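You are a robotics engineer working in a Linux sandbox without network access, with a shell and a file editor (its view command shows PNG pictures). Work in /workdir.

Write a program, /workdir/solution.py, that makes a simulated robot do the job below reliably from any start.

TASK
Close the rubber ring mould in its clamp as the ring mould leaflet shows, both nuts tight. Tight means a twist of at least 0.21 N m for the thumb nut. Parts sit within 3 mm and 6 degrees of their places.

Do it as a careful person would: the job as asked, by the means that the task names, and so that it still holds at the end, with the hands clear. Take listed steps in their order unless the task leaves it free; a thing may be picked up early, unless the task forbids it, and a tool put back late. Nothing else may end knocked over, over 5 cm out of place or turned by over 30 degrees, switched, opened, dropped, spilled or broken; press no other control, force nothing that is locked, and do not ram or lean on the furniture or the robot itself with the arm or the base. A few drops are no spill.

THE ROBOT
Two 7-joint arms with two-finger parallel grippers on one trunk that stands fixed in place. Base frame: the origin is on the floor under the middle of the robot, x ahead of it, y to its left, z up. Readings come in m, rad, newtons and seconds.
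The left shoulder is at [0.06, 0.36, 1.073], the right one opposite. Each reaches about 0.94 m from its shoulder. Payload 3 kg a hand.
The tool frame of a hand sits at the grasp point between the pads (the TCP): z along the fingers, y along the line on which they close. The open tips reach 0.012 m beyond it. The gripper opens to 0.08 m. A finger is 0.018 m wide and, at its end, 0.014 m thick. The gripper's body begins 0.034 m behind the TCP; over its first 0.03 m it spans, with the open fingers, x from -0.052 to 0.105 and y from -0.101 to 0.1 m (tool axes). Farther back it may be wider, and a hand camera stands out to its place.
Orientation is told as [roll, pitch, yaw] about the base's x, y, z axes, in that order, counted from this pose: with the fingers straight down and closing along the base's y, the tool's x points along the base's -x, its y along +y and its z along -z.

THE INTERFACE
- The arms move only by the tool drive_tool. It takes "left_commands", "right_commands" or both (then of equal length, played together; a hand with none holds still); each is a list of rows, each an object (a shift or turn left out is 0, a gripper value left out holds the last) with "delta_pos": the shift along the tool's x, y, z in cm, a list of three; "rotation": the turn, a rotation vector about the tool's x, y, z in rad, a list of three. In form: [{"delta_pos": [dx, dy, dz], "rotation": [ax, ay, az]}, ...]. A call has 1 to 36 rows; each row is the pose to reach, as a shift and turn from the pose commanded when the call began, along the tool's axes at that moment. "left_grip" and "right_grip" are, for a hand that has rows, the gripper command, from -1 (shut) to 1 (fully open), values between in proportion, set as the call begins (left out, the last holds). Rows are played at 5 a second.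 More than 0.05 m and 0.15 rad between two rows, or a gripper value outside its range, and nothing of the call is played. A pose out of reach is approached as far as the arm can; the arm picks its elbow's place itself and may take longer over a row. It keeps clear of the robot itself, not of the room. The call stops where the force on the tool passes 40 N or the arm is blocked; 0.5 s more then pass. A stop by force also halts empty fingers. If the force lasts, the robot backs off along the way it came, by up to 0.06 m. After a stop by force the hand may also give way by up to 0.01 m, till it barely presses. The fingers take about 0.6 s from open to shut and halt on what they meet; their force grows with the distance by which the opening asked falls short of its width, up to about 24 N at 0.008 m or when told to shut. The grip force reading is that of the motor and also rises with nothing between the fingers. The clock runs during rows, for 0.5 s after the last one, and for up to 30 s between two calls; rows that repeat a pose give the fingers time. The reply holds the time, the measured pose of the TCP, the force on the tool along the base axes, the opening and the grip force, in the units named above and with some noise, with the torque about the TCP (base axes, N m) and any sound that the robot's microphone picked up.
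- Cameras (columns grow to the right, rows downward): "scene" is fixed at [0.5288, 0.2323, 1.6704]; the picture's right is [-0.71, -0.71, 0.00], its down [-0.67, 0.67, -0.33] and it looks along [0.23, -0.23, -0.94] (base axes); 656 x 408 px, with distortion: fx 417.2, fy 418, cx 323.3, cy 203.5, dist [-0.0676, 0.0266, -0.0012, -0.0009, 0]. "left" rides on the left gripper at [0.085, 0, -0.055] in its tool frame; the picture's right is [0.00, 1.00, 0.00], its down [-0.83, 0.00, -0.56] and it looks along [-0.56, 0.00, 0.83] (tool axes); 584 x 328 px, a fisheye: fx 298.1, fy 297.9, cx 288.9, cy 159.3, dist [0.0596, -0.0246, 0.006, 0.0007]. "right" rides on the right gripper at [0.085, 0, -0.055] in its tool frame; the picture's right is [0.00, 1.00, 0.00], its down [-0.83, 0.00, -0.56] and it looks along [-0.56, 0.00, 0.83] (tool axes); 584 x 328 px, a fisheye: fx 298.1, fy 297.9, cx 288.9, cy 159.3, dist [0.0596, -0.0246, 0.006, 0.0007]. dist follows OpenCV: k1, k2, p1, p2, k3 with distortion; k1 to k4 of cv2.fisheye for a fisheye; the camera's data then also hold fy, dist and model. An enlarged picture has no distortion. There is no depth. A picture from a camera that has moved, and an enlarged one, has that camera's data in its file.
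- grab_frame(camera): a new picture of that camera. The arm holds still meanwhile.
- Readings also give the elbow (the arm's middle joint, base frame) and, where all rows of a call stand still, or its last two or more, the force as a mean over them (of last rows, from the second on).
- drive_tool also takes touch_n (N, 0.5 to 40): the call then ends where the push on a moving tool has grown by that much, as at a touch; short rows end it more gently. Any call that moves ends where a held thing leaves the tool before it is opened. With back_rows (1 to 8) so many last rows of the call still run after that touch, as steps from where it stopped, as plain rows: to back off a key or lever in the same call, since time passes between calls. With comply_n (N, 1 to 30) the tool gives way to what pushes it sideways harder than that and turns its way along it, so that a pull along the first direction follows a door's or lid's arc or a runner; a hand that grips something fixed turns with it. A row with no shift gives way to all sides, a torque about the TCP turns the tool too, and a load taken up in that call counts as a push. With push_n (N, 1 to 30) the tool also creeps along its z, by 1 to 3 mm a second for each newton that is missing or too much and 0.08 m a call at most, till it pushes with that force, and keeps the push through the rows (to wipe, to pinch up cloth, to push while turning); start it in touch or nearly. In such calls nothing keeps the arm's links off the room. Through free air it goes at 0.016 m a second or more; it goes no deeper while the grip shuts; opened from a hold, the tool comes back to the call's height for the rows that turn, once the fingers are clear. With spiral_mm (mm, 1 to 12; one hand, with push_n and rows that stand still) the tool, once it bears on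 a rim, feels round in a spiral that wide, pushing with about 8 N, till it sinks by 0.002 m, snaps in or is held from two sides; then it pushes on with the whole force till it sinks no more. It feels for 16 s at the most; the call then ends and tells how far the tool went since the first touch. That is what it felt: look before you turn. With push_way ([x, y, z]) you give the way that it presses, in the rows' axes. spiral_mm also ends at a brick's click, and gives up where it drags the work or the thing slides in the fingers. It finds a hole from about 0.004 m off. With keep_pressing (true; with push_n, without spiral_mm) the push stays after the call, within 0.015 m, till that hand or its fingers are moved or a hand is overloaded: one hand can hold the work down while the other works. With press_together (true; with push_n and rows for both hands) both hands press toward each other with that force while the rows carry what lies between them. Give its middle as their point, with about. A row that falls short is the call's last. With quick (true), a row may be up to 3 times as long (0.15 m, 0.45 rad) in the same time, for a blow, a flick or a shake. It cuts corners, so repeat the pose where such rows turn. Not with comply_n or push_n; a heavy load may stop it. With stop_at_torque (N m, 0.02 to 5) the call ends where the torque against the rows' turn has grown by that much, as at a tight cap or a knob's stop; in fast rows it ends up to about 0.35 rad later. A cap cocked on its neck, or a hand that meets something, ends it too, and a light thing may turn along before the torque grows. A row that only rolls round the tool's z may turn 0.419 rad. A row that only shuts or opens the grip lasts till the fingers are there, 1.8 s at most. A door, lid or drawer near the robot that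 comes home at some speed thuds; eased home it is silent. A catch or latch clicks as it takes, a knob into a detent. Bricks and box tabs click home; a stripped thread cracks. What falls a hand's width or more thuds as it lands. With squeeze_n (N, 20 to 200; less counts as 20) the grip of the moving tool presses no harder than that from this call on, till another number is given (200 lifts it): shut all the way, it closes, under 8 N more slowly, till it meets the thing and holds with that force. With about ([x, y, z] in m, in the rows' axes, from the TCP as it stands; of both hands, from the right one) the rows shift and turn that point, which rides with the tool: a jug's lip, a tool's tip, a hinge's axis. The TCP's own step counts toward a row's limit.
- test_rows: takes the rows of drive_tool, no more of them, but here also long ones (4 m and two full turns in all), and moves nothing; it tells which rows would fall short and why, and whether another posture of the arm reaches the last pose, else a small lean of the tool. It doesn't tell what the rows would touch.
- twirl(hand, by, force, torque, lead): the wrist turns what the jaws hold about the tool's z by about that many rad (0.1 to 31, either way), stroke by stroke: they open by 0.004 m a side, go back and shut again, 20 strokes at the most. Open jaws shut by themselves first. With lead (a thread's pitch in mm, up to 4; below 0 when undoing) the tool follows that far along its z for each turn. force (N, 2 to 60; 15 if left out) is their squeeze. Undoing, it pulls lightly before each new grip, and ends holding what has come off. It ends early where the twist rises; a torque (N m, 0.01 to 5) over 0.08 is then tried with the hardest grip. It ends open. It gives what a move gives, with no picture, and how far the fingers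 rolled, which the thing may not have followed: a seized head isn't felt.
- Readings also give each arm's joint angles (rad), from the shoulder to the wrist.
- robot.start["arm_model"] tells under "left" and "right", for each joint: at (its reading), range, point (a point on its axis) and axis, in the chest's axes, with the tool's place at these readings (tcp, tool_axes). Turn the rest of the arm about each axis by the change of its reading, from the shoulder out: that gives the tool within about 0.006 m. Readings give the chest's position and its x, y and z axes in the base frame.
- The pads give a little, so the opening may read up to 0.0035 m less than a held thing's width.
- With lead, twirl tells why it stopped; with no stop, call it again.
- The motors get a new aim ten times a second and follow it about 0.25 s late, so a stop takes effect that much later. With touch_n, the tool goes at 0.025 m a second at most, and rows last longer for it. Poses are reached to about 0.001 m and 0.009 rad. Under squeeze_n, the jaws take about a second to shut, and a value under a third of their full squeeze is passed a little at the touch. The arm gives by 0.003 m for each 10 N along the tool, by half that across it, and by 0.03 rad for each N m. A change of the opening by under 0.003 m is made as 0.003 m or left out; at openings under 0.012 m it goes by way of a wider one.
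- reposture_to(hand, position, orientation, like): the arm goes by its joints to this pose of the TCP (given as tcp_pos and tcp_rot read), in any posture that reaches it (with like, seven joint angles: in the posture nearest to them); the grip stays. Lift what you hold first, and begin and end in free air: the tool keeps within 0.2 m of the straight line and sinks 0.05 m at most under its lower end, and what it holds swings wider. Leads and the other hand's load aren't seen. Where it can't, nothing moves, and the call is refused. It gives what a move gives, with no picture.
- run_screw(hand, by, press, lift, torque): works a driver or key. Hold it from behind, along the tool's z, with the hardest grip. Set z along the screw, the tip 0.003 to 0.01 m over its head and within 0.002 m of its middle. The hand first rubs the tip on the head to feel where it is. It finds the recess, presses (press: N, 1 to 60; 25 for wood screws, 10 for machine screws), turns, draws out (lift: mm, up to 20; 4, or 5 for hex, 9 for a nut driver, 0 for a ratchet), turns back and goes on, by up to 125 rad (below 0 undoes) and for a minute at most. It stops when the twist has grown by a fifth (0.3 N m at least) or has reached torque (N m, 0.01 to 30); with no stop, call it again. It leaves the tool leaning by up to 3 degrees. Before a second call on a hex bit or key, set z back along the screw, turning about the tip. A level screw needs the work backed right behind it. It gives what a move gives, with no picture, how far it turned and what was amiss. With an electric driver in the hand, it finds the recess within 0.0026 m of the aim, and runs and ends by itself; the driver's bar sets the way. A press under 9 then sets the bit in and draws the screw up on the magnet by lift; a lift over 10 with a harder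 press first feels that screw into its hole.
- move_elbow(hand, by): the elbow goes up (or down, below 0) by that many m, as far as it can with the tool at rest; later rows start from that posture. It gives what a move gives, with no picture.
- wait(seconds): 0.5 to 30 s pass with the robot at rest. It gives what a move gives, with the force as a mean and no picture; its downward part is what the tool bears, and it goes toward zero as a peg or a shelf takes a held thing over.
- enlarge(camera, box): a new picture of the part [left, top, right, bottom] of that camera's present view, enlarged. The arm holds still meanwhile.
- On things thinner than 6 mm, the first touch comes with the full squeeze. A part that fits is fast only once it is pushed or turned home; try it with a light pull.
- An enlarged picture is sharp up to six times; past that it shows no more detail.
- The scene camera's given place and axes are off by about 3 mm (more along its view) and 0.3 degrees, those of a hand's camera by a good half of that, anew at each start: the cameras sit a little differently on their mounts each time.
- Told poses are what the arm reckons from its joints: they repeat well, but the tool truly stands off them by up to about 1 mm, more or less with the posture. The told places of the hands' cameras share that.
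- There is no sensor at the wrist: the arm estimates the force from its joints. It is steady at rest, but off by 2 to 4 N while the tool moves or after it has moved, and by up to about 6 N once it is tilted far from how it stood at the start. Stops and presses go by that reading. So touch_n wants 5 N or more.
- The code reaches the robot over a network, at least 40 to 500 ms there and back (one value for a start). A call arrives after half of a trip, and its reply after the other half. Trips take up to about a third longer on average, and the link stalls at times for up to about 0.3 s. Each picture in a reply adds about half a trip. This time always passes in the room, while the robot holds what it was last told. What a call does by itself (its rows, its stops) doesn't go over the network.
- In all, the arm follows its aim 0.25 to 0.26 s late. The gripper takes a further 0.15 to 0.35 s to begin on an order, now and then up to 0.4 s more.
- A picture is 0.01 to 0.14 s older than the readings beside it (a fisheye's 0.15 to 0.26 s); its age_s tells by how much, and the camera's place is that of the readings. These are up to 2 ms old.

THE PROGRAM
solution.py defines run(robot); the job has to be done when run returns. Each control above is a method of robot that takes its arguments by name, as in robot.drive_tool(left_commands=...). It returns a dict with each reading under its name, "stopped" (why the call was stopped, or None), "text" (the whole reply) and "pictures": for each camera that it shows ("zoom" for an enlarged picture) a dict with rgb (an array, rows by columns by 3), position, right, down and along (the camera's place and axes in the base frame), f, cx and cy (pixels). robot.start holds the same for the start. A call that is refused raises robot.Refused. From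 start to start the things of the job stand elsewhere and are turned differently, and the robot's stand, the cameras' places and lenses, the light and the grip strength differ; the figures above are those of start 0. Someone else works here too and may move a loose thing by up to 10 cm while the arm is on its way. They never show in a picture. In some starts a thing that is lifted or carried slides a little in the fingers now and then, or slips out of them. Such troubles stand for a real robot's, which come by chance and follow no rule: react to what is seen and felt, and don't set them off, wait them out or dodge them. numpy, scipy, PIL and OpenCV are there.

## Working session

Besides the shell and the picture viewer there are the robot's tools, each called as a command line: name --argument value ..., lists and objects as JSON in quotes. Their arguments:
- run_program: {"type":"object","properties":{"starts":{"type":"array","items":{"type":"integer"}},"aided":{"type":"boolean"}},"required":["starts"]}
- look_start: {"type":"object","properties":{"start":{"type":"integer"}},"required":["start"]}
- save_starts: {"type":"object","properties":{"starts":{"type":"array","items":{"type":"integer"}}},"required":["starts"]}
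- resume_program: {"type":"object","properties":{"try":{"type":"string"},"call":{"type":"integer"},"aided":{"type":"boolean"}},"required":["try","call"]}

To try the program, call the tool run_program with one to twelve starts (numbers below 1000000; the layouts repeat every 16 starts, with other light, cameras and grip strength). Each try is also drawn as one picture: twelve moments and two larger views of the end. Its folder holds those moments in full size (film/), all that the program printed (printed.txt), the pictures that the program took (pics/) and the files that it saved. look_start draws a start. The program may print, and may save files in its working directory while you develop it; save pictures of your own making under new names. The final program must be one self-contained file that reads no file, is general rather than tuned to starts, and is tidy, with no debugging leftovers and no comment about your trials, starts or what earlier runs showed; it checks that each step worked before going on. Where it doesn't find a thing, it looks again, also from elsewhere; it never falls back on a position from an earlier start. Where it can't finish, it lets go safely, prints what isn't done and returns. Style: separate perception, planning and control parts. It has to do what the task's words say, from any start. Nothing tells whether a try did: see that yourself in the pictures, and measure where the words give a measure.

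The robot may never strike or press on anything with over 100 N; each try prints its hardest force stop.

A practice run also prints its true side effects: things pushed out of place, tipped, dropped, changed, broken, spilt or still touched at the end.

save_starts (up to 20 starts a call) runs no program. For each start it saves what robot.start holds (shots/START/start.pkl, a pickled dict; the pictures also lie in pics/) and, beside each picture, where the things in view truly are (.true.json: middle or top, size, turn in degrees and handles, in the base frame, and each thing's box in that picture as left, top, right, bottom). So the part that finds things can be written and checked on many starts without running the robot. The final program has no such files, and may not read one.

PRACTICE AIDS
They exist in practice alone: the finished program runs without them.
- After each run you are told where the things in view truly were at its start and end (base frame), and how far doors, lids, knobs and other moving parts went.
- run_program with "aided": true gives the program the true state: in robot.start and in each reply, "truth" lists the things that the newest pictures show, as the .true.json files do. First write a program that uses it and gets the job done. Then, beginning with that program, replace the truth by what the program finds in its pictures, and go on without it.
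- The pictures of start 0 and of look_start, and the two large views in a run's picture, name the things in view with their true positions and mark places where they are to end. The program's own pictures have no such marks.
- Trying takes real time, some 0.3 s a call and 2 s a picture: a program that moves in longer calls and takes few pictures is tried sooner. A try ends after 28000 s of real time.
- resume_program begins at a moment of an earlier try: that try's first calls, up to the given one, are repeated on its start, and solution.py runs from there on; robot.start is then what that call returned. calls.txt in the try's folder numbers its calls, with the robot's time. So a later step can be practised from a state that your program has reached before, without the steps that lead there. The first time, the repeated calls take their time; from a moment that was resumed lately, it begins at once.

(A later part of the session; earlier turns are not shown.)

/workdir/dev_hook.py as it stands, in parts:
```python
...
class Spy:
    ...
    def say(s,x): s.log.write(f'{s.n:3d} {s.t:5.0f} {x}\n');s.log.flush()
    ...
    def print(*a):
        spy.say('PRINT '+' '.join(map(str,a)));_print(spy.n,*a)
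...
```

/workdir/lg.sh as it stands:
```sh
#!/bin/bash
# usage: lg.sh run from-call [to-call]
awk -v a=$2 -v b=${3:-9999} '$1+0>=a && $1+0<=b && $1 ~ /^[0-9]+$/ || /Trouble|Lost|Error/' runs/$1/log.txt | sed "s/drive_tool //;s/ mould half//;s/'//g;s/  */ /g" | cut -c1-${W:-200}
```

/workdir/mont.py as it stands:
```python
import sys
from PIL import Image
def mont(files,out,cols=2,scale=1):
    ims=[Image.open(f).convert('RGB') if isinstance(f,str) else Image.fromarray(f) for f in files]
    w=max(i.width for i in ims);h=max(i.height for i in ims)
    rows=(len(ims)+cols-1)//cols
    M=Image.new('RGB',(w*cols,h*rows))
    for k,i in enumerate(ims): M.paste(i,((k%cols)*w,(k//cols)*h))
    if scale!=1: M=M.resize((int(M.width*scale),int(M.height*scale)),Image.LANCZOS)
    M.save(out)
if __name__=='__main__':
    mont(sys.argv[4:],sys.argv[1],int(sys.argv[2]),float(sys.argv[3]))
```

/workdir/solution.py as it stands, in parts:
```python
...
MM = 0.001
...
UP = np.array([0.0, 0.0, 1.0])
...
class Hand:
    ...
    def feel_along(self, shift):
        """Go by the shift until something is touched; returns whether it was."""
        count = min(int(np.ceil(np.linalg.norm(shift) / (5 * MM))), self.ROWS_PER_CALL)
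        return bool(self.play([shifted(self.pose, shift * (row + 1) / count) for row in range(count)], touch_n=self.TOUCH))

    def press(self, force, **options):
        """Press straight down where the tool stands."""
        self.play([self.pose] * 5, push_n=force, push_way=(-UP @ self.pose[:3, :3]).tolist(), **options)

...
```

run_program --starts '[2,7]' --aided true

```text
start 2: the program ran to its end; ended at 417 s after 191 calls; force stops 0; side effects: mould nut is still touched; picture: runs/014_start2/film.png
truly, at the start (base frame, m): mould clamp middle [0.579, 0.035, 0.776], turned 106.0 degrees; yellow mould half middle [0.528, 0.251, 0.748], turned -147.0 degrees; pink mould half middle [0.561, -0.114, 0.748], turned 122.0 degrees; pressure plate middle [0.429, 0.04, 0.744], turned -86.0 degrees; slim brass core middle [0.694, 0.099, 0.751], turned -44.0 degrees; stout brass core middle [0.678, -0.107, 0.751], turned -40.0 degrees; brass sprue bush middle [0.689, 0.057, 0.757], turned -16.0 degrees; thumb nut middle [0.472, -0.084, 0.747], turned 164.0 degrees; thumb nut middle [0.445, 0.262, 0.747], turned -129.0 degrees; black case middle [0.53, 0.36, 0.749], turned -94.0 degrees; bush block middle [0.67, 0.19, 0.75], turned -90.0 degrees; orange case middle [0.62, 0.355, 0.749], turned -82.0 degrees; white card box right front ear middle [0.483, 0.442, 0.741], turned to -0.0 degrees (shut 90.0, open 0.0); white card box right side middle [0.568, 0.442, 0.741], turned to 0.0 degrees (shut 90.0, open 0.0); white card box right back ear middle [0.651, 0.442, 0.741], turned to 0.0 degrees (shut 90.0, open 0.0); ring mould leaflet middle [0.881, 0.103, 0.873], turned -84.0 degrees
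truly, at the end (base frame, m): mould clamp middle [0.579, 0.036, 0.776], turned 106.0 degrees; yellow mould half middle [0.58, 0.035, 0.76], turned 106.0 degrees; pink mould half middle [0.58, 0.035, 0.776], turned 105.0 degrees; pressure plate middle [0.579, 0.036, 0.788], turned -74.0 degrees; slim brass core middle [0.585, 0.019, 0.771], turned 16.0 degrees; stout brass core middle [0.576, 0.05, 0.771], turned -41.0 degrees; brass sprue bush middle [0.689, 0.057, 0.757], turned -16.0 degrees; thumb nut middle [0.472, -0.084, 0.747], turned 164.0 degrees; thumb nut middle [0.565, 0.089, 0.821], turned -133.0 degrees; bush block middle [0.67, 0.19, 0.75], turned -90.0 degrees; orange case middle [0.62, 0.355, 0.749], turned -82.0 degrees; black case middle [0.53, 0.36, 0.749], turned -94.0 degrees; ring mould leaflet middle [0.881, 0.103, 0.873], turned -84.0 degrees; white card box right side middle [0.568, 0.442, 0.741], turned to 0.0 degrees (shut 90.0, open 0.0); white card box right front ear middle [0.483, 0.442, 0.741], turned to -0.0 degrees (shut 90.0, open 0.0); white card box right back ear middle [0.651, 0.442, 0.741], turned to 0.0 degrees (shut 90.0, open 0.0)
truly, parts that move: white card box right front ear turns from 90 (shut) to 0 (open) degrees: -0 at the start, -0 to -0 on the way, -0 at the end; white card box right side turns from 90 (shut) to 0 (open) degrees: 0 at the start, 0 to 0 on the way, 0 at the end; white card box right back ear turns from 90 (shut) to 0 (open) degrees: 0 at the start, 0 to 0 on the way, 0 at the end; white card box inner wall turns from 90 (shut) to 0 (open) degrees: 0 at the start, 0 to 0 on the way, 0 at the end; white card box wall top turns from 90 (shut) to 0 (open) degrees: -0 at the start, -0 to -0 on the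 way, -0 at the end; white card box front wall turns from 90 (shut) to 0 (open) degrees: -0 at the start, -0 to -0 on the way, -0 at the end; white card box left front ear turns from 90 (shut) to 0 (open) degrees: -0 at the start, -0 to -0 on the way, -0 at the end; white card box right lid wing turns from 90 (shut) to 0 (open) degrees: 0 at the start, 0 to 0 on the way, 0 at the end
91 Looking again: the slim core cannot be brought to its place.
124 Looking again: the pink mould half is not where it was.
191 EXC SystemExit()

start 7: the program ran to its end; ended at 358 s after 183 calls; force stops 0; side effects: mould nut is still touched; picture: runs/014_start7/film.png
truly, at the start (base frame, m): mould clamp middle [0.688, 0.02, 0.776], turned -165.0 degrees; yellow mould half middle [0.543, -0.004, 0.748], turned 15.0 degrees; pink mould half middle [0.62, -0.116, 0.748], turned -41.0 degrees; pressure plate middle [0.475, 0.147, 0.744], turned -81.0 degrees; slim brass core middle [0.458, 0.262, 0.751], turned -91.0 degrees; stout brass core middle [0.543, -0.119, 0.751], turned 146.0 degrees; brass sprue bush middle [0.71, 0.204, 0.757], turned 140.0 degrees; thumb nut middle [0.471, -0.136, 0.747], turned -5.0 degrees; thumb nut middle [0.745, -0.182, 0.747], turned 157.0 degrees; black case middle [0.53, 0.31, 0.749], turned -94.0 degrees; orange case middle [0.62, 0.305, 0.749], turned -82.0 degrees; white card box right front ear middle [0.483, 0.392, 0.741], turned to -0.0 degrees (shut 90.0, open 0.0); white card box right side middle [0.568, 0.392, 0.741], turned to 0.0 degrees (shut 90.0, open 0.0); bush block middle [0.67, 0.14, 0.75], turned -90.0 degrees; white card box right back ear middle [0.651, 0.392, 0.741], turned to 0.0 degrees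 (shut 90.0, open 0.0); white card box front wall middle [0.485, 0.5, 0.741], turned to -0.0 degrees (shut 90.0, open 0.0)
truly, at the end (base frame, m): mould clamp middle [0.672, 0.034, 0.776], turned -165.0 degrees; yellow mould half middle [0.673, 0.034, 0.76], turned -165.0 degrees; pink mould half middle [0.672, 0.035, 0.776], turned -165.0 degrees; pressure plate middle [0.673, 0.035, 0.788], turned -165.0 degrees; slim brass core middle [0.689, 0.039, 0.771], turned -90.0 degrees; stout brass core middle [0.657, 0.03, 0.771], turned 146.0 degrees; brass sprue bush middle [0.71, 0.204, 0.757], turned 140.0 degrees; thumb nut middle [0.618, 0.019, 0.822], turned -15.0 degrees; thumb nut middle [0.745, -0.182, 0.747], turned 157.0 degrees; bush block middle [0.67, 0.14, 0.75], turned -90.0 degrees; ring mould leaflet middle [0.919, 0.016, 0.873], turned -87.0 degrees; orange case middle [0.62, 0.305, 0.749], turned -82.0 degrees; black case middle [0.53, 0.31, 0.749], turned -94.0 degrees; white card box inner wall middle [0.436, 0.5, 0.741], turned to 0.0 degrees (shut 90.0, open 0.0); white card box wall top middle [0.46, 0.5, 0.741], turned to -0.0 degrees (shut 90.0, open 0.0); white card box front wall middle [0.485, 0.5, 0.741], turned to -0.0 degrees (shut 90.0, open 0.0)
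truly, parts that move: white card box right front ear turns from 90 (shut) to 0 (open) degrees: -0 at the start, -0 to -0 on the way, -0 at the end; white card box right side turns from 90 (shut) to 0 (open) degrees: 0 at the start, 0 to 0 on the way, 0 at the end; white card box right back ear turns from 90 (shut) to 0 (open) degrees: 0 at the start, 0 to 0 on the way, 0 at the end; white card box front wall turns from 90 (shut) to 0 (open) degrees: -0 at the start, -0 to -0 on the way, -0 at the end; white card box inner wall turns from 90 (shut) to 0 (open) degrees: 0 at the start, 0 to 0 on the way, 0 at the end; white card box wall top turns from 90 (shut) to 0 (open) degrees: -0 at the start, -0 to -0 on the way, -0 at the end; white card box left front ear turns from 90 (shut) to 0 (open) degrees: -0 at the start, -0 to -0 on the way, -0 at the end; white card box left side turns from 90 (shut) to 0 (open) degrees: 0 at the start, 0 to 0 on the way, 0 at the end
49 Looking again: the yellow mould half is not where it was.
183 EXC SystemExit()
```

```bash
cd /workdir && for s in 2 7; do ./lg.sh 014_start$s 30 | grep "MEAS\|carry_out\|push_n\|PRINT\|Error\|run_nut"; done
```

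```text
 48 139 carry_out yellow left cost=2.5 host=clamp tilt=0.00
 60 166 MEAS slid=[-0.4 2. -5.3] off=[ 1.2 0.7 14.9] r=[ 8.7 2. -0.4]
 64 172 l n=5 {push_n: 12.0} p=[576.6 42. 774.6] F=[-5.1 1.8 11.2] Mz=-0.05 w=47.7 j3=-0.37 j7=-1.34 ez=1.27 | 
 65 172 MEAS slid=[ 0.1 0.2 -0.2] off=[ 0.4 -0.6 0.2] r=[ 0.1 0.2 -0.1]
 69 178 carry_out stout core right cost=0.0 host=yellow tilt=0.00
 81 203 MEAS slid=[ 0.4 -0.6 0.2] off=[ 0. -0.4 22.8] r=[-0. 0.2 -0.2]
 86 211 r n=5 {push_n: 12.0} p=[576.2 51.6 781.1] F=[-2.2 -2.2 11.5] Mz=0.16 w=18.8 j3=0.96 j7=-0.59 ez=1.17 | 
 87 211 MEAS slid=[-0.1 0.3 -0.4] off=[ 0.6 0.5 -0. ] r=[ 0. -0.3 -0.3]
 91 217 PRINT Looking again: the slim core cannot be brought to its place.
102 240 carry_out slim core left cost=0.1 host=yellow tilt=0.00
113 267 MEAS slid=[-0.1 -0.1 0.2] off=[-0.1 0.1 23.7] r=[0.1 0.1 0.1]
116 272 l n=5 {push_n: 12.0} p=[583.8 17.7 780.9] F=[-6. 4.9 11.4] Mz=-0.06 w=14.1 j3=-0.21 j7=-0.89 ez=1.27 | 
117 272 MEAS slid=[ 0.2 -0.3 -0.4] off=[ 0.6 -0.2 -0.1] r=[0.3 0.1 0.2]
121 278 carry_out pink right cost=0.0 host=yellow mould half tilt=0.00
124 288 PRINT Looking again: the pink is not where it was.
135 312 carry_out pink right cost=0.0 host=yellow mould half tilt=0.00
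147 344 MEAS slid=[ 0.2 -0.2 0.1] off=[ 1.1 0.8 29.8] r=[ 0.1 -0.3 -0.1]
150 349 r n=5 {push_n: 12.0} p=[580.6 34.7 781.6] F=[-2.1 -3.4 11.7] Mz=0.22 w=48.1 j3=0.47 j7=-0.87 ez=1.24 | 
151 349 MEAS slid=[0.2 0.2 0.2] off=[ 0.3 -0.6 -0.3] r=[-0. 0.1 -0.2]
155 356 carry_out pressure plate right cost=0.0 host=clamp tilt=0.00
167 375 MEAS slid=[ 0.3 0.2 -0.4] off=[ 0.2 -0.1 42.3] r=[ 0.2 -0.2 0.4]
172 383 r n=5 {push_n: 12.0} p=[580.3 35.9 805.5] F=[-3.8 -2.9 9.2] Mz=0.08 w=51.9 j3=0.48 j7=-0.89 ez=1.25 | 
173 383 MEAS slid=[ 0.4 -0.3 -0. ] off=[ 0. -0. 8.3] r=[-0.1 0.3 0.9]
174 386 r n=5 {push_n: 14.0, spiral_mm: 3} p=[579.5 35.5 796.9] F=[-0.8 -1.1 3.7] Mz=0.25 w=51.9 j3=0.48 j7=-0.90 ez=1.25 | the right tool went since the first touch: [-0.001, -0.0004, -0.0086] stoppe
175 386 MEAS slid=[-0.4 -0.2 0.5] off=[-0. -0.3 0.1] r=[-0.1 -0.1 0.6]
178 391 carry_out thumb nut left cost=0.0 host=clamp tilt=0.00
189 413 MEAS slid=[-0. 0.3 -0.3] off=[ 0.2 1. 34.5] r=[ 0.3 -0.1 0.4]
191 416 run_nut_on 
191 416 PRINT EXC SystemExit()
 31 79 carry_out clamp right cost=3.7 host=None tilt=0.00
 40 102 MEAS slid=[-0.1 -0.4 -0.4] off=[-0.5 -0.3 14.2] r=[-0.4 1.6 -0.1]
 46 113 carry_out yellow left cost=2.7 host=clamp tilt=0.00
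 49 122 PRINT Looking again: the yellow is not where it was.
 61 146 carry_out yellow left cost=2.7 host=clamp tilt=0.00
 71 174 MEAS slid=[0.1 0.1 0.8] off=[ 1.5 -0.7 21.6] r=[-0. -0.3 0.3]
 74 178 l n=5 {push_n: 12.0} p=[677.8 35.3 774.8] F=[ 0.7 1.6 10.5] Mz=0.08 w=47.5 j3=0.15 j7=-2.32 ez=1.21 | 
 75 178 MEAS slid=[-0.2 -0.1 -0.2] off=[ 0.6 -0.1 4.9] r=[-0.5 1.6 -0.3]
 82 188 l n=5 {push_n: 12.0} p=[675.8 34.6 774.4] F=[0.5 2.3 8.8] Mz=-0.06 w=47.5 j3=0.15 j7=-2.29 ez=1.22 | 
 83 188 MEAS slid=[ 0.1 -0.2 0.4] off=[-1.3 -0.9 4.7] r=[-0.7 2. -0.1]
 88 194 l n=5 {push_n: 12.0} p=[678.4 35.3 771.1] F=[-3.2 3.3 12.8] Mz=0.24 w=47.7 j3=0.13 j7=-2.26 ez=1.21 | 
 89 194 MEAS slid=[ 0. -0.2 0.1] off=[ 2.4 -0.1 1.2] r=[ 0.2 -0.5 0.1]
 93 201 carry_out stout core right cost=0.0 host=yellow tilt=0.00
104 223 MEAS slid=[-0.2 -0.1 -1.4] off=[ 0.2 0.2 20.9] r=[-0.1 -0. -0.4]
108 229 r n=5 {push_n: 12.0} p=[656.6 30.1 782.3] F=[-4.1 -3.8 11.1] Mz=0.00 w=18.4 j3=0.66 j7=0.94 ez=1.18 | 
109 229 MEAS slid=[ 0. 0.2 -0.1] off=[ 1. -0. -0.4] r=[ 0.1 0.4 -0.1]
113 235 carry_out slim core left cost=0.0 host=yellow tilt=0.00
126 259 MEAS slid=[ 0.3 -0. -0.1] off=[-0.5 0.2 23.5] r=[-0. 0.6 0. ]
129 263 l n=5 {push_n: 12.0} p=[689.2 38.2 781.5] F=[-3.2 4. 12.9] Mz=0.27 w=13.9 j3=0.10 j7=0.80 ez=1.21 | 
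130 263 MEAS slid=[-0.2 -0. 0.1] off=[ 0.3 0.1 -0.1] r=[-0.2 0.2 0.3]
134 270 carry_out pink right cost=0.2 host=yellow mould half tilt=0.00
145 296 MEAS slid=[ 0.3 0.1 -0.3] off=[-0.5 -0.2 30.2] r=[0.5 0.4 0. ]
149 303 r n=5 {push_n: 12.0} p=[671.7 35.2 781.1] F=[-2.8 -2.3 11.4] Mz=0.11 w=49.8 j3=0.25 j7=0.47 ez=1.19 | 
150 303 MEAS slid=[-2.5 -0.3 1.9] off=[-2.2 0.7 1.1] r=[-0.3 1. 0.3]
154 309 carry_out pressure plate right cost=0.1 host=clamp tilt=0.00
164 328 MEAS slid=[0.5 0. 0.4] off=[ 0.4 0.1 43.6] r=[ 0.4 0.1 -0.2]
167 334 r n=5 {push_n: 12.0} p=[671.5 35.1 797.8] F=[-0.4 -1.2 9.1] Mz=0.07 w=51.7 j3=0.25 j7=0.45 ez=1.20 | 
168 334 MEAS slid=[-1.6 -0.2 0.5] off=[-1. 0.5 0.7] r=[-0.6 1.9 0.1]
172 340 carry_out thumb nut right cost=0.0 host=clamp tilt=0.00
182 356 MEAS slid=[ 0.4 0.2 -0.1] off=[ 0.4 -0.5 35.4] r=[ 0.1 -0.4 -0.4]
183 358 run_nut_on 
183 358 PRINT EXC SystemExit()
```

```bash
cd /workdir && ./lg.sh 014_start7 172 | cut -c1-170; cat > exp.sh <<'E'
#!/bin/bash
# builds an experiment: src + hook + given body (defines experiment(spy))
cd /workdir; cat src/*.py dev_hook.py $1 > solution.py
cat >> solution.py <<'F'
def run(robot):
    spy=Spy(robot)
    try: experiment(spy)
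    except BaseException as e: spy.say(traceback.format_exc());print(repr(e))
F
E
chmod +x exp.sh; cat > /tmp/e1.py <<'E'
def experiment(r):
    print(list(r.start.keys()), list(r.start.get('pictures',{})))
    s0=r.start
    class H(Hand):
        def __init__(s,robot,side):
            s.robot,s.side,s.reading=robot,side,robot.start;s.load=None
    h=H(r,'right')
    h.feel_along(-UP*8*MM)
    h.press(8.0)
    r.enlarge(camera='right',box=[190,60,390,260])
    for k in range(3):
        h.reading=r.twirl(hand='right',by=12.0,force=15,torque=0.3,lead=1.25)
        r.enlarge(camera='right',box=[190,60,390,260])
        r.say(str([t for t in r.truth if 'nut' in t['name'] or 'clamp' in t['name']]))
E
./exp.sh /tmp/e1.py
```

```text
172 340 fit clamp v1 sup=0.75 d=[-0. 0. 0.1] r=[-0.6 0.1 0. ] err=[-0.3 0.9 -0.3] 0.0
172 340 fit clamp v1 sup=0.85 d=[-0.1 -0.2 -0.1] r=[ 0.2 0. -0. ] err=[-0.4 0.5 -0.4] 0.0
172 340 fit pressure plate v1 sup=0.84 d=[ 0.1 0.3 -0.1] r=[ 0. -0.1 -0.1] err=[-1.1 0.3 -0.3] -0.1
172 340 carry_out thumb nut right cost=0.0 host=clamp tilt=0.00
173 344 r n=12 {right_grip: -0.07} p=[ 468.7 -136.5 802.2] F=[1.2 0.5 0.5] Mz=0.02 w=36.7 j3=0.31 j7=0.17 ez=1.34 | 
174 344 fit thumb nut v1 sup=0.92 d=[0.2 1.2 0.2] r=[-0. 0.2 8.2] err=[-1.3 0.8 0.8] 0.6
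174 344 fit thumb nut v1 sup=0.92 d=[0.2 1.2 0.2] r=[-0. 0.2 -6.8] err=[-1.3 0.8 0.8] 0.6
175 346 r n=4 {} p=[ 469.8 -135.5 771.9] F=[ 1.1 0.5 -1. ] Mz=0.04 w=36.7 j3=0.27 j7=0.09 ez=1.33 | 
176 347 r n=4 {touch_n: 7.0} p=[ 470.1 -134.9 756.4] F=[ 1.5 0.2 -0.6] Mz=0.04 w=36.7 j3=0.24 j7=0.11 ez=1.32 | 
177 349 r n=1 {right_grip: -1.0} p=[ 470.1 -134.8 756.4] F=[ 1.5 0.2 -0.5] Mz=0.04 w=29.0 j3=0.24 j7=0.11 ez=1.32 | 
178 350 r n=4 {} p=[ 470. -135.1 770.8] F=[ 0.1 -1. -1. ] Mz=-0.01 w=29.0 j3=0.27 j7=0.09 ez=1.33 | 
178 350 line_up 
179 354 r n=14 {} p=[643.8 34.1 919.5] F=[0.4 1. 0.1] Mz=0.07 w=29.0 j3=0.34 j7=0.21 ez=1.27 | 
180 354 fit clamp v1 sup=0.93 d=[-0.4 -0.4 0. ] r=[ 0.1 -0. -0. ] err=[-0.7 0.1 -0.4] -0.0
180 354 fit clamp v1 sup=0.89 d=[-0. -0. -0.] r=[ 0. 0. -0.] err=[-0.8 0. -0.4] -0.0
180 354 fit pressure plate v1 sup=0.98 d=[ 0.1 0. -0. ] r=[ 0. -0.1 0. ] err=[-1.5 -0.2 -0.4] -0.0
181 356 r n=7 {} p=[617.8 19.8 843.4] F=[ 0.4 0.5 -0.9] Mz=0.04 w=29.0 j3=0.33 j7=0.26 ez=1.26 | 
182 356 fit thumb nut v1 sup=0.91 d=[ 0.4 0.2 -0.1] r=[ 0.1 -0.3 -0. ] err=[-1.2 0.8 -0.3] 0.5
182 356 fit clamp v1 sup=0.91 d=[0.4 0.7 0. ] r=[ 0.1 -0. -0. ] err=[-0.4 0.7 -0.4] -0.0
182 356 fit clamp v1 sup=0.91 d=[-0.1 -0. -0. ] r=[0. 0. 0.] err=[-0.4 0.7 -0.4] -0.0
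182 356 fit pressure plate v1 sup=0.98 d=[-0. 0. -0.] r=[ 0. -0. 0.] err=[-1.1 0.6 -0.4] -0.0
182 356 MEAS slid=[ 0.4 0.2 -0.1] off=[ 0.4 -0.5 35.4] r=[ 0.1 -0.4 -0.4]
183 358 r n=3 {} p=[617.5 19.9 830.9] F=[ 1. 0.3 -1.2] Mz=0.09 w=29.0 j3=0.33 j7=0.26 ez=1.26 | 
183 358 run_nut_on 
183 358 Traceback (most recent call last):
183 358 PRINT EXC SystemExit()
```

resume_program --try "014_start7" --call 183 --aided true

```text
start 7: the program ran to its end; ended at 511 s after 9 calls; force stops 0; side effects: none; picture: runs/015_start7/film.png
truly, at the start (base frame, m): mould clamp middle [0.688, 0.02, 0.776], turned -165.0 degrees; yellow mould half middle [0.543, -0.004, 0.748], turned 15.0 degrees; pink mould half middle [0.62, -0.116, 0.748], turned -41.0 degrees; pressure plate middle [0.475, 0.147, 0.744], turned -81.0 degrees; slim brass core middle [0.458, 0.262, 0.751], turned -91.0 degrees; stout brass core middle [0.543, -0.119, 0.751], turned 146.0 degrees; brass sprue bush middle [0.71, 0.204, 0.757], turned 140.0 degrees; thumb nut middle [0.471, -0.136, 0.747], turned -5.0 degrees; thumb nut middle [0.745, -0.182, 0.747], turned 157.0 degrees; black case middle [0.53, 0.31, 0.749], turned -94.0 degrees; orange case middle [0.62, 0.305, 0.749], turned -82.0 degrees; white card box right front ear middle [0.483, 0.392, 0.741], turned to -0.0 degrees (shut 90.0, open 0.0); white card box right side middle [0.568, 0.392, 0.741], turned to 0.0 degrees (shut 90.0, open 0.0); bush block middle [0.67, 0.14, 0.75], turned -90.0 degrees; white card box right back ear middle [0.651, 0.392, 0.741], turned to 0.0 degrees (shut 90.0, open 0.0); white card box front wall middle [0.485, 0.5, 0.741], turned to -0.0 degrees (shut 90.0, open 0.0)
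truly, at the end (base frame, m): mould clamp middle [0.672, 0.034, 0.776], turned -165.0 degrees; yellow mould half middle [0.672, 0.034, 0.76], turned -165.0 degrees; pink mould half middle [0.672, 0.035, 0.776], turned -165.0 degrees; pressure plate middle [0.672, 0.035, 0.788], turned -165.0 degrees; slim brass core middle [0.689, 0.039, 0.771], turned -90.0 degrees; stout brass core middle [0.657, 0.03, 0.771], turned 146.0 degrees; brass sprue bush middle [0.71, 0.204, 0.757], turned 140.0 degrees; thumb nut middle [0.618, 0.02, 0.8], turned 88.0 degrees; thumb nut middle [0.745, -0.182, 0.747], turned 157.0 degrees; bush block middle [0.67, 0.14, 0.75], turned -90.0 degrees; orange case middle [0.62, 0.305, 0.749], turned -82.0 degrees; ring mould leaflet middle [0.919, 0.016, 0.873], turned -87.0 degrees; black case middle [0.53, 0.31, 0.749], turned -94.0 degrees; white card box inner wall middle [0.436, 0.5, 0.741], turned to 0.0 degrees (shut 90.0, open 0.0); white card box wall top middle [0.46, 0.5, 0.741], turned to -0.0 degrees (shut 90.0, open 0.0); white card box front wall middle [0.485, 0.5, 0.741], turned to -0.0 degrees (shut 90.0, open 0.0)
truly, parts that move: white card box right front ear turns from 90 (shut) to 0 (open) degrees: -0 at the start, -0 to -0 on the way, -0 at the end; white card box right side turns from 90 (shut) to 0 (open) degrees: 0 at the start, 0 to 0 on the way, 0 at the end; white card box right back ear turns from 90 (shut) to 0 (open) degrees: 0 at the start, 0 to 0 on the way, 0 at the end; white card box front wall turns from 90 (shut) to 0 (open) degrees: -0 at the start, -0 to -0 on the way, -0 at the end; white card box inner wall turns from 90 (shut) to 0 (open) degrees: 0 at the start, 0 to 0 on the way, 0 at the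 end; white card box wall top turns from 90 (shut) to 0 (open) degrees: -0 at the start, -0 to -0 on the way, -0 at the end; white card box left front ear turns from 90 (shut) to 0 (open) degrees: -0 at the start, -0 to -0 on the way, -0 at the end; white card box left side turns from 90 (shut) to 0 (open) degrees: 0 at the start, 0 to 0 on the way, 0 at the end
['stopped', 'text', 'time', 'left_tcp_pos', 'left_tcp_rot', 'left_contact_force', 'left_mean force', 'left_moment', 'left_gripper_width', 'left_grip_force', 'left_joint angles', 'left_elbow', 'right_tcp_pos', 'right_tcp_rot', 'right_contact_force', 'right_mean force', 'right_moment', 'right_gripper_width', 'right_grip_force', 'right_joint angles', 'right_elbow', "right joints allow a turn about the tool's z of", 'chest position', 'chest axes', 'truth', 'pictures', 'arm_model'] []
```

```bash
cd /workdir && W=700 ./lg.sh 015_start7 0; python mont.py v/a.png 4 .75 $(ls runs/015_start7/pics/*zoom.png | tail -4)
```

```text
 1 359 r n=2 {touch_n: 7.0} p=[617.8 20.3 822.8] F=[ 1.6 -0.5 -0.8] Mz=0.14 w=29.0 j3=0.32 j7=0.26 ez=1.25 | 
 2 361 r n=5 {push_n: 8.0} p=[617.3 20.2 815.5] F=[-5.1 -4.8 8.4] Mz=0.09 w=29.0 j3=0.32 j7=0.26 ez=1.25 | 
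 4 414 twirl r n=0 {hand: right, by: 12.0, force: 15, torque: 0.3, lead: 1.25} p=[617.1 20.5 812.6] F=[ 0.7 -0.1 -0.5] Mz=-0.03 w=45.4 j3=0.29 j7=-0.30 ez=1.25 | fingers rolled: 12.008 strokes: 6
 5 414 [{name: mould clamp, centre: [0.672, 0.034, 0.776], size: [0.15, 0.09, 0.072], yaw: -165.0, tilt: 0, foot_top_z: [0.74, 0.812]}, {name: thumb nut, centre: [0.618, 0.02, 0.804], size: [0.03, 0.03, 0.015], yaw: 19.0, tilt: 0, foot_top_z: [0.797, 0.812]}, {name: thumb nut, centre: [0.745, -0.182, 0.747], size: [0.03, 0.03, 0.015], yaw: 157.0, tilt: 0, foot_top_z: [0.74, 0.755]}]
 6 457 twirl r n=0 {hand: right, by: 12.0, force: 15, torque: 0.3, lead: 1.25} p=[617.3 20. 810.3] F=[ 1.2 0.2 -0.1] Mz=-0.01 w=45.3 j3=-0.21 j7=1.96 ez=1.25 | fingers rolled: 12.008 strokes: 5
 7 457 [{name: mould clamp, centre: [0.672, 0.034, 0.776], size: [0.15, 0.09, 0.072], yaw: -165.0, tilt: 0, foot_top_z: [0.74, 0.812]}, {name: thumb nut, centre: [0.618, 0.02, 0.802], size: [0.03, 0.03, 0.015], yaw: 53.0, tilt: 0, foot_top_z: [0.795, 0.81]}, {name: thumb nut, centre: [0.745, -0.182, 0.747], size: [0.03, 0.03, 0.015], yaw: 157.0, tilt: 0, foot_top_z: [0.74, 0.755]}]
 8 511 twirl r n=0 {hand: right, by: 12.0, force: 15, torque: 0.3, lead: 1.25} p=[617. 20. 808.] F=[ 0.1 -0.4 0.1] Mz=0.06 w=45.1 j3=-0.11 j7=1.45 ez=1.25 | fingers rolled: 12.008 strokes: 5
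 9 511 [{name: mould clamp, centre: [0.672, 0.034, 0.776], size: [0.15, 0.09, 0.072], yaw: -165.0, tilt: 0, foot_top_z: [0.74, 0.812]}, {name: thumb nut, centre: [0.618, 0.02, 0.8], size: [0.03, 0.03, 0.015], yaw: 88.0, tilt: 0, foot_top_z: [0.792, 0.807]}, {name: thumb nut, centre: [0.745, -0.182, 0.747], size: [0.03, 0.03, 0.015], yaw: 157.0, tilt: 0, foot_top_z: [0.74, 0.755]}]
```

View /workdir/v/a.png

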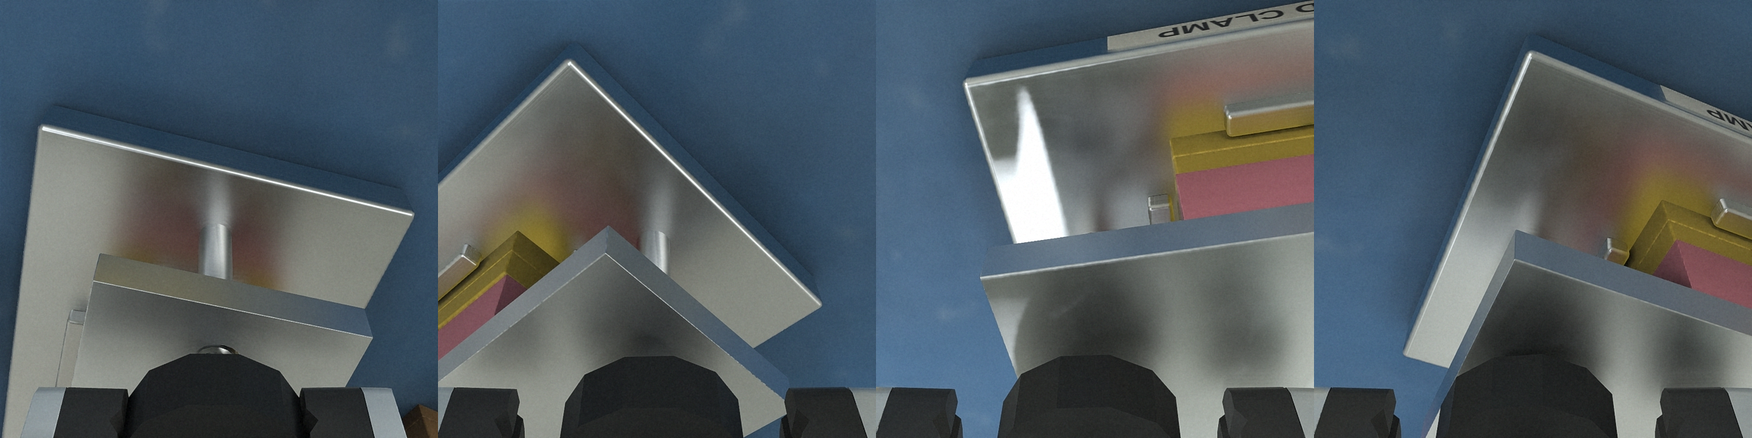

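```bash
cd /workdir && cat > /tmp/e1.py <<'E'
def show(r):
    r.enlarge(camera='right',box=[150,48,430,328])
    r.say(str([(t['name'],t['centre'],t['yaw'],t['tilt'],t['foot_top_z']) for t in r.truth if any(n in t['name'] for n in('nut','clamp','plate'))]))
def experiment(r):
    for k in (dict(torque=0.05),dict(torque=0.3),dict(torque=0.3),dict(torque=0.4)):
        x=r.twirl(hand='right',by=8.0,force=15,lead=1.25,**k)
        if k['torque']==.05: print(x['text'][-900:]);print([k for k in x if 'left' not in k and 'right' not in k])
        show(r)
E
./exp.sh /tmp/e1.py
```

```text
(no output)
```

resume_program --try "015_start7" --call 9 --aided true

```text
start 7: the program ran to its end; ended at 30 s after 8 calls; force stops 0; side effects: none; picture: runs/016_start7/film.png
truly, at the start (base frame, m): mould clamp middle [0.688, 0.02, 0.776], turned -165.0 degrees; yellow mould half middle [0.543, -0.004, 0.748], turned 15.0 degrees; pink mould half middle [0.62, -0.116, 0.748], turned -41.0 degrees; pressure plate middle [0.475, 0.147, 0.744], turned -81.0 degrees; slim brass core middle [0.458, 0.262, 0.751], turned -91.0 degrees; stout brass core middle [0.543, -0.119, 0.751], turned 146.0 degrees; brass sprue bush middle [0.71, 0.204, 0.757], turned 140.0 degrees; thumb nut middle [0.471, -0.136, 0.747], turned -5.0 degrees; thumb nut middle [0.745, -0.182, 0.747], turned 157.0 degrees; black case middle [0.53, 0.31, 0.749], turned -94.0 degrees; orange case middle [0.62, 0.305, 0.749], turned -82.0 degrees; white card box right front ear middle [0.483, 0.392, 0.741], turned to -0.0 degrees (shut 90.0, open 0.0); white card box right side middle [0.568, 0.392, 0.741], turned to 0.0 degrees (shut 90.0, open 0.0); bush block middle [0.67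, 0.14, 0.75], turned -90.0 degrees; white card box right back ear middle [0.651, 0.392, 0.741], turned to 0.0 degrees (shut 90.0, open 0.0); white card box front wall middle [0.485, 0.5, 0.741], turned to -0.0 degrees (shut 90.0, open 0.0)
truly, at the end (base frame, m): mould clamp middle [0.688, 0.02, 0.776], turned -165.0 degrees; yellow mould half middle [0.543, -0.004, 0.748], turned 15.0 degrees; pink mould half middle [0.62, -0.116, 0.748], turned -41.0 degrees; pressure plate middle [0.475, 0.147, 0.744], turned -81.0 degrees; slim brass core middle [0.458, 0.262, 0.751], turned -91.0 degrees; stout brass core middle [0.543, -0.119, 0.751], turned 146.0 degrees; brass sprue bush middle [0.71, 0.204, 0.757], turned 140.0 degrees; thumb nut middle [0.471, -0.136, 0.747], turned -5.0 degrees; thumb nut middle [0.745, -0.182, 0.747], turned 157.0 degrees; bush block middle [0.67, 0.14, 0.75], turned -90.0 degrees; ring mould leaflet middle [0.919, 0.016, 0.873], turned -87.0 degrees; orange case middle [0.62, 0.305, 0.749], turned -82.0 degrees; black case middle [0.53, 0.31, 0.749], turned -94.0 degrees; white card box right back ear middle [0.651, 0.392, 0.741], turned to 0.0 degrees (shut 90.0, open 0.0); white card box right lid wing middle [0.732, 0.402, 0.741], turned to 0.0 degrees (shut 90.0, open 0.0); white card box right side middle [0.568, 0.392, 0.741], turned to 0.0 degrees (shut 90.0, open 0.0)
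truly, parts that move: white card box right front ear turns from 90 (shut) to 0 (open) degrees: -0 at the start, -0 to -0 on the way, -0 at the end; white card box right side turns from 90 (shut) to 0 (open) degrees: 0 at the start, 0 to 0 on the way, 0 at the end; white card box right back ear turns from 90 (shut) to 0 (open) degrees: 0 at the start, 0 to 0 on the way, 0 at the end; white card box front wall turns from 90 (shut) to 0 (open) degrees: -0 at the start, -0 to -0 on the way, -0 at the end; white card box inner wall turns from 90 (shut) to 0 (open) degrees: 0 at the start, 0 to 0 on the way, 0 at the end; white card box wall top turns from 90 (shut) to 0 (open) degrees: -0 at the start, -0 to -0 on the way, -0 at the end; white card box left front ear turns from 90 (shut) to 0 (open) degrees: -0 at the start, -0 to -0 on the way, -0 at the end; white card box left side turns from 90 (shut) to 0 (open) degrees: 0 at the start, 0 to 0 on the way, 0 at the end
time: 23.1
left_tcp_pos: [0.6977, 0.1607, 1.0827]
left_tcp_rot: [-0.002, 0.302, -0.002]
left_contact_force: [-0.4, 1.6, 0.0]
left_mean force: [-0.36, 1.57, 0.0]
left_moment: [-0.24, 0.03, 0.12]
left_gripper_width: 0.08
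left_grip_force: 0.1
left_joint angles: [0.202, 0.621, 0.115, 1.107, 0.024, 1.705, 0.304]
left_elbow: [0.304, 0.3, 1.282]
right_tcp_pos: [0.3792, -0.4997, 1.0725]
right_tcp_rot: [0.0, -0.003, 0.0]
right_contact_force: [1.9, -0.9, 0.1]
right_mean force: [1.94, -0.72, 0.06]
right_moment: [0.2, 0.16, 0.0]
right_gripper_width: 0.0
right_grip_force: 24.0
right_joint angles: [-0.147, -0.653, -0.244, 2.663, -0.164, 1.119, -0.271]
right_elbow: [-0.0701, -0.3611, 1.373]
chest position: [-0.0, 0.0001, 1.073]
chest axes: [[1.0, 0.0, 0.0], [0.0, 1.0, 0.0], [0.0, 0.0, 1.0]]
fingers rolled: 0.0
strokes: 0
stopped: the jaws are shut, and hold nothing
['stopped', 'text', 'time', 'chest position', 'chest axes', 'fingers rolled', 'strokes', 'truth', 'pictures']
```

```bash
cd /workdir && W=700 ./lg.sh 016_start7 0; head -3 runs/016_start7/calls.txt; tail -3 runs/016_start7/calls.txt
```

```text
 1 23 twirl r n=0 {hand: right, by: 8.0, force: 15, lead: 1.25, torque: 0.05} p=[ 379.2 -499.7 1072.5] F=[ 1.9 -0.9 0.1] Mz=0.00 w=0.0 j3=-0.24 j7=-0.27 ez=1.37 | fingers rolled: 0.0 strokes: 0 stopped: the jaws are shut, and hold nothing
 2 23 [(mould clamp, [0.688, 0.02, 0.776], -165.0, 0, [0.74, 0.812]), (pressure plate, [0.475, 0.147, 0.744], -81.0, 0, [0.74, 0.748]), (thumb nut, [0.471, -0.136, 0.747], -5.0, 0, [0.74, 0.755]), (thumb nut, [0.745, -0.182, 0.747], 157.0, 0, [0.74, 0.755])]
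 3 26 twirl r n=0 {hand: right, by: 8.0, force: 15, lead: 1.25, torque: 0.3} p=[ 379.2 -499.7 1072.5] F=[ 1.8 -0.5 0. ] Mz=0.00 w=0.0 j3=-0.24 j7=-0.27 ez=1.37 | fingers rolled: 0.0 strokes: 0 stopped: the jaws are shut, and hold nothing
 4 26 [(mould clamp, [0.688, 0.02, 0.776], -165.0, 0, [0.74, 0.812]), (pressure plate, [0.475, 0.147, 0.744], -81.0, 0, [0.74, 0.748]), (thumb nut, [0.471, -0.136, 0.747], -5.0, 0, [0.74, 0.755]), (thumb nut, [0.745, -0.182, 0.747], 157.0, 0, [0.74, 0.755])]
 5 28 twirl r n=0 {hand: right, by: 8.0, force: 15, lead: 1.25, torque: 0.3} p=[ 379.2 -499.7 1072.5] F=[ 1.9 -0.7 0.1] Mz=0.00 w=0.0 j3=-0.24 j7=-0.27 ez=1.37 | fingers rolled: 0.0 strokes: 0 stopped: the jaws are shut, and hold nothing
 6 28 [(mould clamp, [0.688, 0.02, 0.776], -165.0, 0, [0.74, 0.812]), (pressure plate, [0.475, 0.147, 0.744], -81.0, 0, [0.74, 0.748]), (thumb nut, [0.471, -0.136, 0.747], -5.0, 0, [0.74, 0.755]), (thumb nut, [0.745, -0.182, 0.747], 157.0, 0, [0.74, 0.755])]
 7 30 twirl r n=0 {hand: right, by: 8.0, force: 15, lead: 1.25, torque: 0.4} p=[ 379.2 -499.7 1072.5] F=[ 2.1 -0.7 0. ] Mz=0.00 w=0.0 j3=-0.24 j7=-0.27 ez=1.37 | fingers rolled: 0.0 strokes: 0 stopped: the jaws are shut, and hold nothing
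 8 30 [(mould clamp, [0.688, 0.02, 0.776], -165.0, 0, [0.74, 0.812]), (pressure plate, [0.475, 0.147, 0.744], -81.0, 0, [0.74, 0.748]), (thumb nut, [0.471, -0.136, 0.747], -5.0, 0, [0.74, 0.755]), (thumb nut, [0.745, -0.182, 0.747], 157.0, 0, [0.74, 0.755])]
1 2.8 s drive_tool
2 5.3 s drive_tool
3 5.4 s enlarge
15 28.0 s enlarge
16 30.2 s twirl
17 30.3 s enlarge
```

resume_program --try "015_start7" --call 192 --aided true

```text
start 7: the program ran to its end; ended at 694 s after 8 calls; force stops 0; side effects: none; picture: runs/017_start7/film.png
truly, at the start (base frame, m): mould clamp middle [0.688, 0.02, 0.776], turned -165.0 degrees; yellow mould half middle [0.543, -0.004, 0.748], turned 15.0 degrees; pink mould half middle [0.62, -0.116, 0.748], turned -41.0 degrees; pressure plate middle [0.475, 0.147, 0.744], turned -81.0 degrees; slim brass core middle [0.458, 0.262, 0.751], turned -91.0 degrees; stout brass core middle [0.543, -0.119, 0.751], turned 146.0 degrees; brass sprue bush middle [0.71, 0.204, 0.757], turned 140.0 degrees; thumb nut middle [0.471, -0.136, 0.747], turned -5.0 degrees; thumb nut middle [0.745, -0.182, 0.747], turned 157.0 degrees; black case middle [0.53, 0.31, 0.749], turned -94.0 degrees; orange case middle [0.62, 0.305, 0.749], turned -82.0 degrees; white card box right front ear middle [0.483, 0.392, 0.741], turned to -0.0 degrees (shut 90.0, open 0.0); white card box right side middle [0.568, 0.392, 0.741], turned to 0.0 degrees (shut 90.0, open 0.0); bush block middle [0.67, 0.14, 0.75], turned -90.0 degrees; white card box right back ear middle [0.651, 0.392, 0.741], turned to 0.0 degrees (shut 90.0, open 0.0); white card box front wall middle [0.485, 0.5, 0.741], turned to -0.0 degrees (shut 90.0, open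 0.0)
truly, at the end (base frame, m): mould clamp middle [0.671, 0.034, 0.776], turned -165.0 degrees; yellow mould half middle [0.672, 0.034, 0.76], turned -165.0 degrees; pink mould half middle [0.672, 0.034, 0.776], turned -165.0 degrees; pressure plate middle [0.671, 0.034, 0.793], turned -165.0 degrees; brass sprue bush middle [0.71, 0.204, 0.757], turned 140.0 degrees; thumb nut middle [0.617, 0.019, 0.797], turned 131.0 degrees; thumb nut middle [0.745, -0.182, 0.747], turned 157.0 degrees; bush block middle [0.67, 0.14, 0.75], turned -90.0 degrees; orange case middle [0.62, 0.305, 0.749], turned -82.0 degrees; ring mould leaflet middle [0.919, 0.016, 0.873], turned -87.0 degrees; black case middle [0.53, 0.31, 0.749], turned -94.0 degrees; white card box inner wall middle [0.436, 0.5, 0.741], turned to 0.0 degrees (shut 90.0, open 0.0); white card box wall top middle [0.46, 0.5, 0.741], turned to -0.0 degrees (shut 90.0, open 0.0); white card box front wall middle [0.485, 0.5, 0.741], turned to -0.0 degrees (shut 90.0, open 0.0); white card box right front ear middle [0.483, 0.392, 0.741], turned to -0.0 degrees (shut 90.0, open 0.0); white card box left front ear middle [0.483, 0.608, 0.741], turned to -0.0 degrees (shut 90.0, open 0.0)
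truly, parts that move: white card box right front ear turns from 90 (shut) to 0 (open) degrees: -0 at the start, -0 to -0 on the way, -0 at the end; white card box right side turns from 90 (shut) to 0 (open) degrees: 0 at the start, 0 to 0 on the way, 0 at the end; white card box right back ear turns from 90 (shut) to 0 (open) degrees: 0 at the start, 0 to 0 on the way, 0 at the end; white card box front wall turns from 90 (shut) to 0 (open) degrees: -0 at the start, -0 to -0 on the way, -0 at the end; white card box inner wall turns from 90 (shut) to 0 (open) degrees: 0 at the start, 0 to 0 on the way, 0 at the end; white card box wall top turns from 90 (shut) to 0 (open) degrees: -0 at the start, -0 to -0 on the way, -0 at the end; white card box left front ear turns from 90 (shut) to 0 (open) degrees: -0 at the start, -0 to -0 on the way, -0 at the end
time: 579.6
left_tcp_pos: [0.3798, 0.4994, 1.074]
left_tcp_rot: [0.002, -0.001, -0.002]
left_contact_force: [1.5, 0.4, -0.4]
left_mean force: [1.46, 0.38, -0.42]
left_moment: [-0.07, 0.2, -0.02]
left_gripper_width: 0.08
left_grip_force: 0.1
left_joint angles: [-0.15, -0.653, -0.239, 2.66, -0.161, 1.122, -0.274]
left_elbow: [-0.069, 0.36, 1.373]
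right_tcp_pos: [0.617, 0.0198, 0.8062]
right_tcp_rot: [0.006, 0.009, -0.526]
right_contact_force: [0.9, 0.7, -0.2]
right_mean force: [0.96, 0.8, -0.2]
right_moment: [-0.07, 0.08, -0.01]
right_gripper_width: 0.0454
right_grip_force: 0.1
right_joint angles: [0.634, 0.738, -0.04, 1.696, 0.058, 0.707, 1.086]
right_elbow: [0.283, -0.2011, 1.251]
chest position: [-0.0, 0.0001, 1.073]
chest axes: [[1.0, 0.0, 0.0], [0.0, 1.0, 0.0], [0.0, 0.0, 1.0]]
fingers rolled: 4.852
strokes: 9
['stopped', 'text', 'time', 'chest position', 'chest axes', 'fingers rolled', 'strokes', 'truth', 'pictures']
```

```bash
cd /workdir && W=700 ./lg.sh 017_start7 0; tail -3 runs/017_start7/calls.txt
```

```text
 1 580 twirl r n=0 {hand: right, by: 8.0, force: 15, lead: 1.25, torque: 0.05} p=[617. 19.8 806.2] F=[ 0.9 0.7 -0.2] Mz=-0.01 w=45.4 j3=-0.04 j7=1.09 ez=1.25 | fingers rolled: 4.852 strokes: 9
 2 580 [(mould clamp, [0.672, 0.034, 0.776], -165.0, 0, [0.74, 0.812]), (pressure plate, [0.672, 0.034, 0.79], -165.0, 3, [0.782, 0.797]), (thumb nut, [0.618, 0.019, 0.799], 173.0, 0, [0.791, 0.806]), (thumb nut, [0.745, -0.182, 0.747], 157.0, 0, [0.74, 0.755])]
 3 627 twirl r n=0 {hand: right, by: 8.0, force: 15, lead: 1.25, torque: 0.3} p=[615.7 19.5 806. ] F=[ 2.1 -0.1 -0.1] Mz=-0.11 w=42.4 j3=0.19 j7=0.04 ez=1.25 | fingers rolled: 5.515 strokes: 5 stopped: the twist at the wrist rose to the torque asked for
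 4 627 [(mould clamp, [0.671, 0.034, 0.776], -165.0, 0, [0.74, 0.812]), (pressure plate, [0.671, 0.033, 0.793], -165.0, 8, [0.779, 0.807]), (thumb nut, [0.617, 0.02, 0.797], 158.0, 0, [0.79, 0.805]), (thumb nut, [0.745, -0.182, 0.747], 157.0, 0, [0.74, 0.755])]
 5 664 twirl r n=0 {hand: right, by: 8.0, force: 15, lead: 1.25, torque: 0.3} p=[616. 19.7 806.5] F=[1.1 0.5 0. ] Mz=0.11 w=44.4 j3=0.24 j7=-0.24 ez=1.25 | fingers rolled: 2.147 strokes: 5 stopped: the twist at the wrist rose to the torque asked for
 6 664 [(mould clamp, [0.671, 0.034, 0.776], -165.0, 0, [0.74, 0.812]), (pressure plate, [0.671, 0.033, 0.793], -165.0, 9, [0.779, 0.808]), (thumb nut, [0.617, 0.019, 0.797], 131.0, 0, [0.79, 0.805]), (thumb nut, [0.745, -0.182, 0.747], 157.0, 0, [0.74, 0.755])]
 7 694 twirl r n=0 {hand: right, by: 8.0, force: 15, lead: 1.25, torque: 0.4} p=[616.1 20.2 806.8] F=[ 0.5 -0.4 -0.7] Mz=0.04 w=44.4 j3=0.26 j7=-0.34 ez=1.25 | fingers rolled: 2.932 strokes: 4 stopped: the twist at the wrist rose to the torque asked for
 8 694 [(mould clamp, [0.671, 0.034, 0.776], -165.0, 0, [0.74, 0.812]), (pressure plate, [0.671, 0.034, 0.793], -165.0, 8, [0.779, 0.807]), (thumb nut, [0.617, 0.019, 0.797], 131.0, 0, [0.79, 0.805]), (thumb nut, [0.745, -0.182, 0.747], 157.0, 0, [0.74, 0.755])]
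198 664.5 s enlarge
199 693.6 s twirl
200 693.7 s enlarge
```

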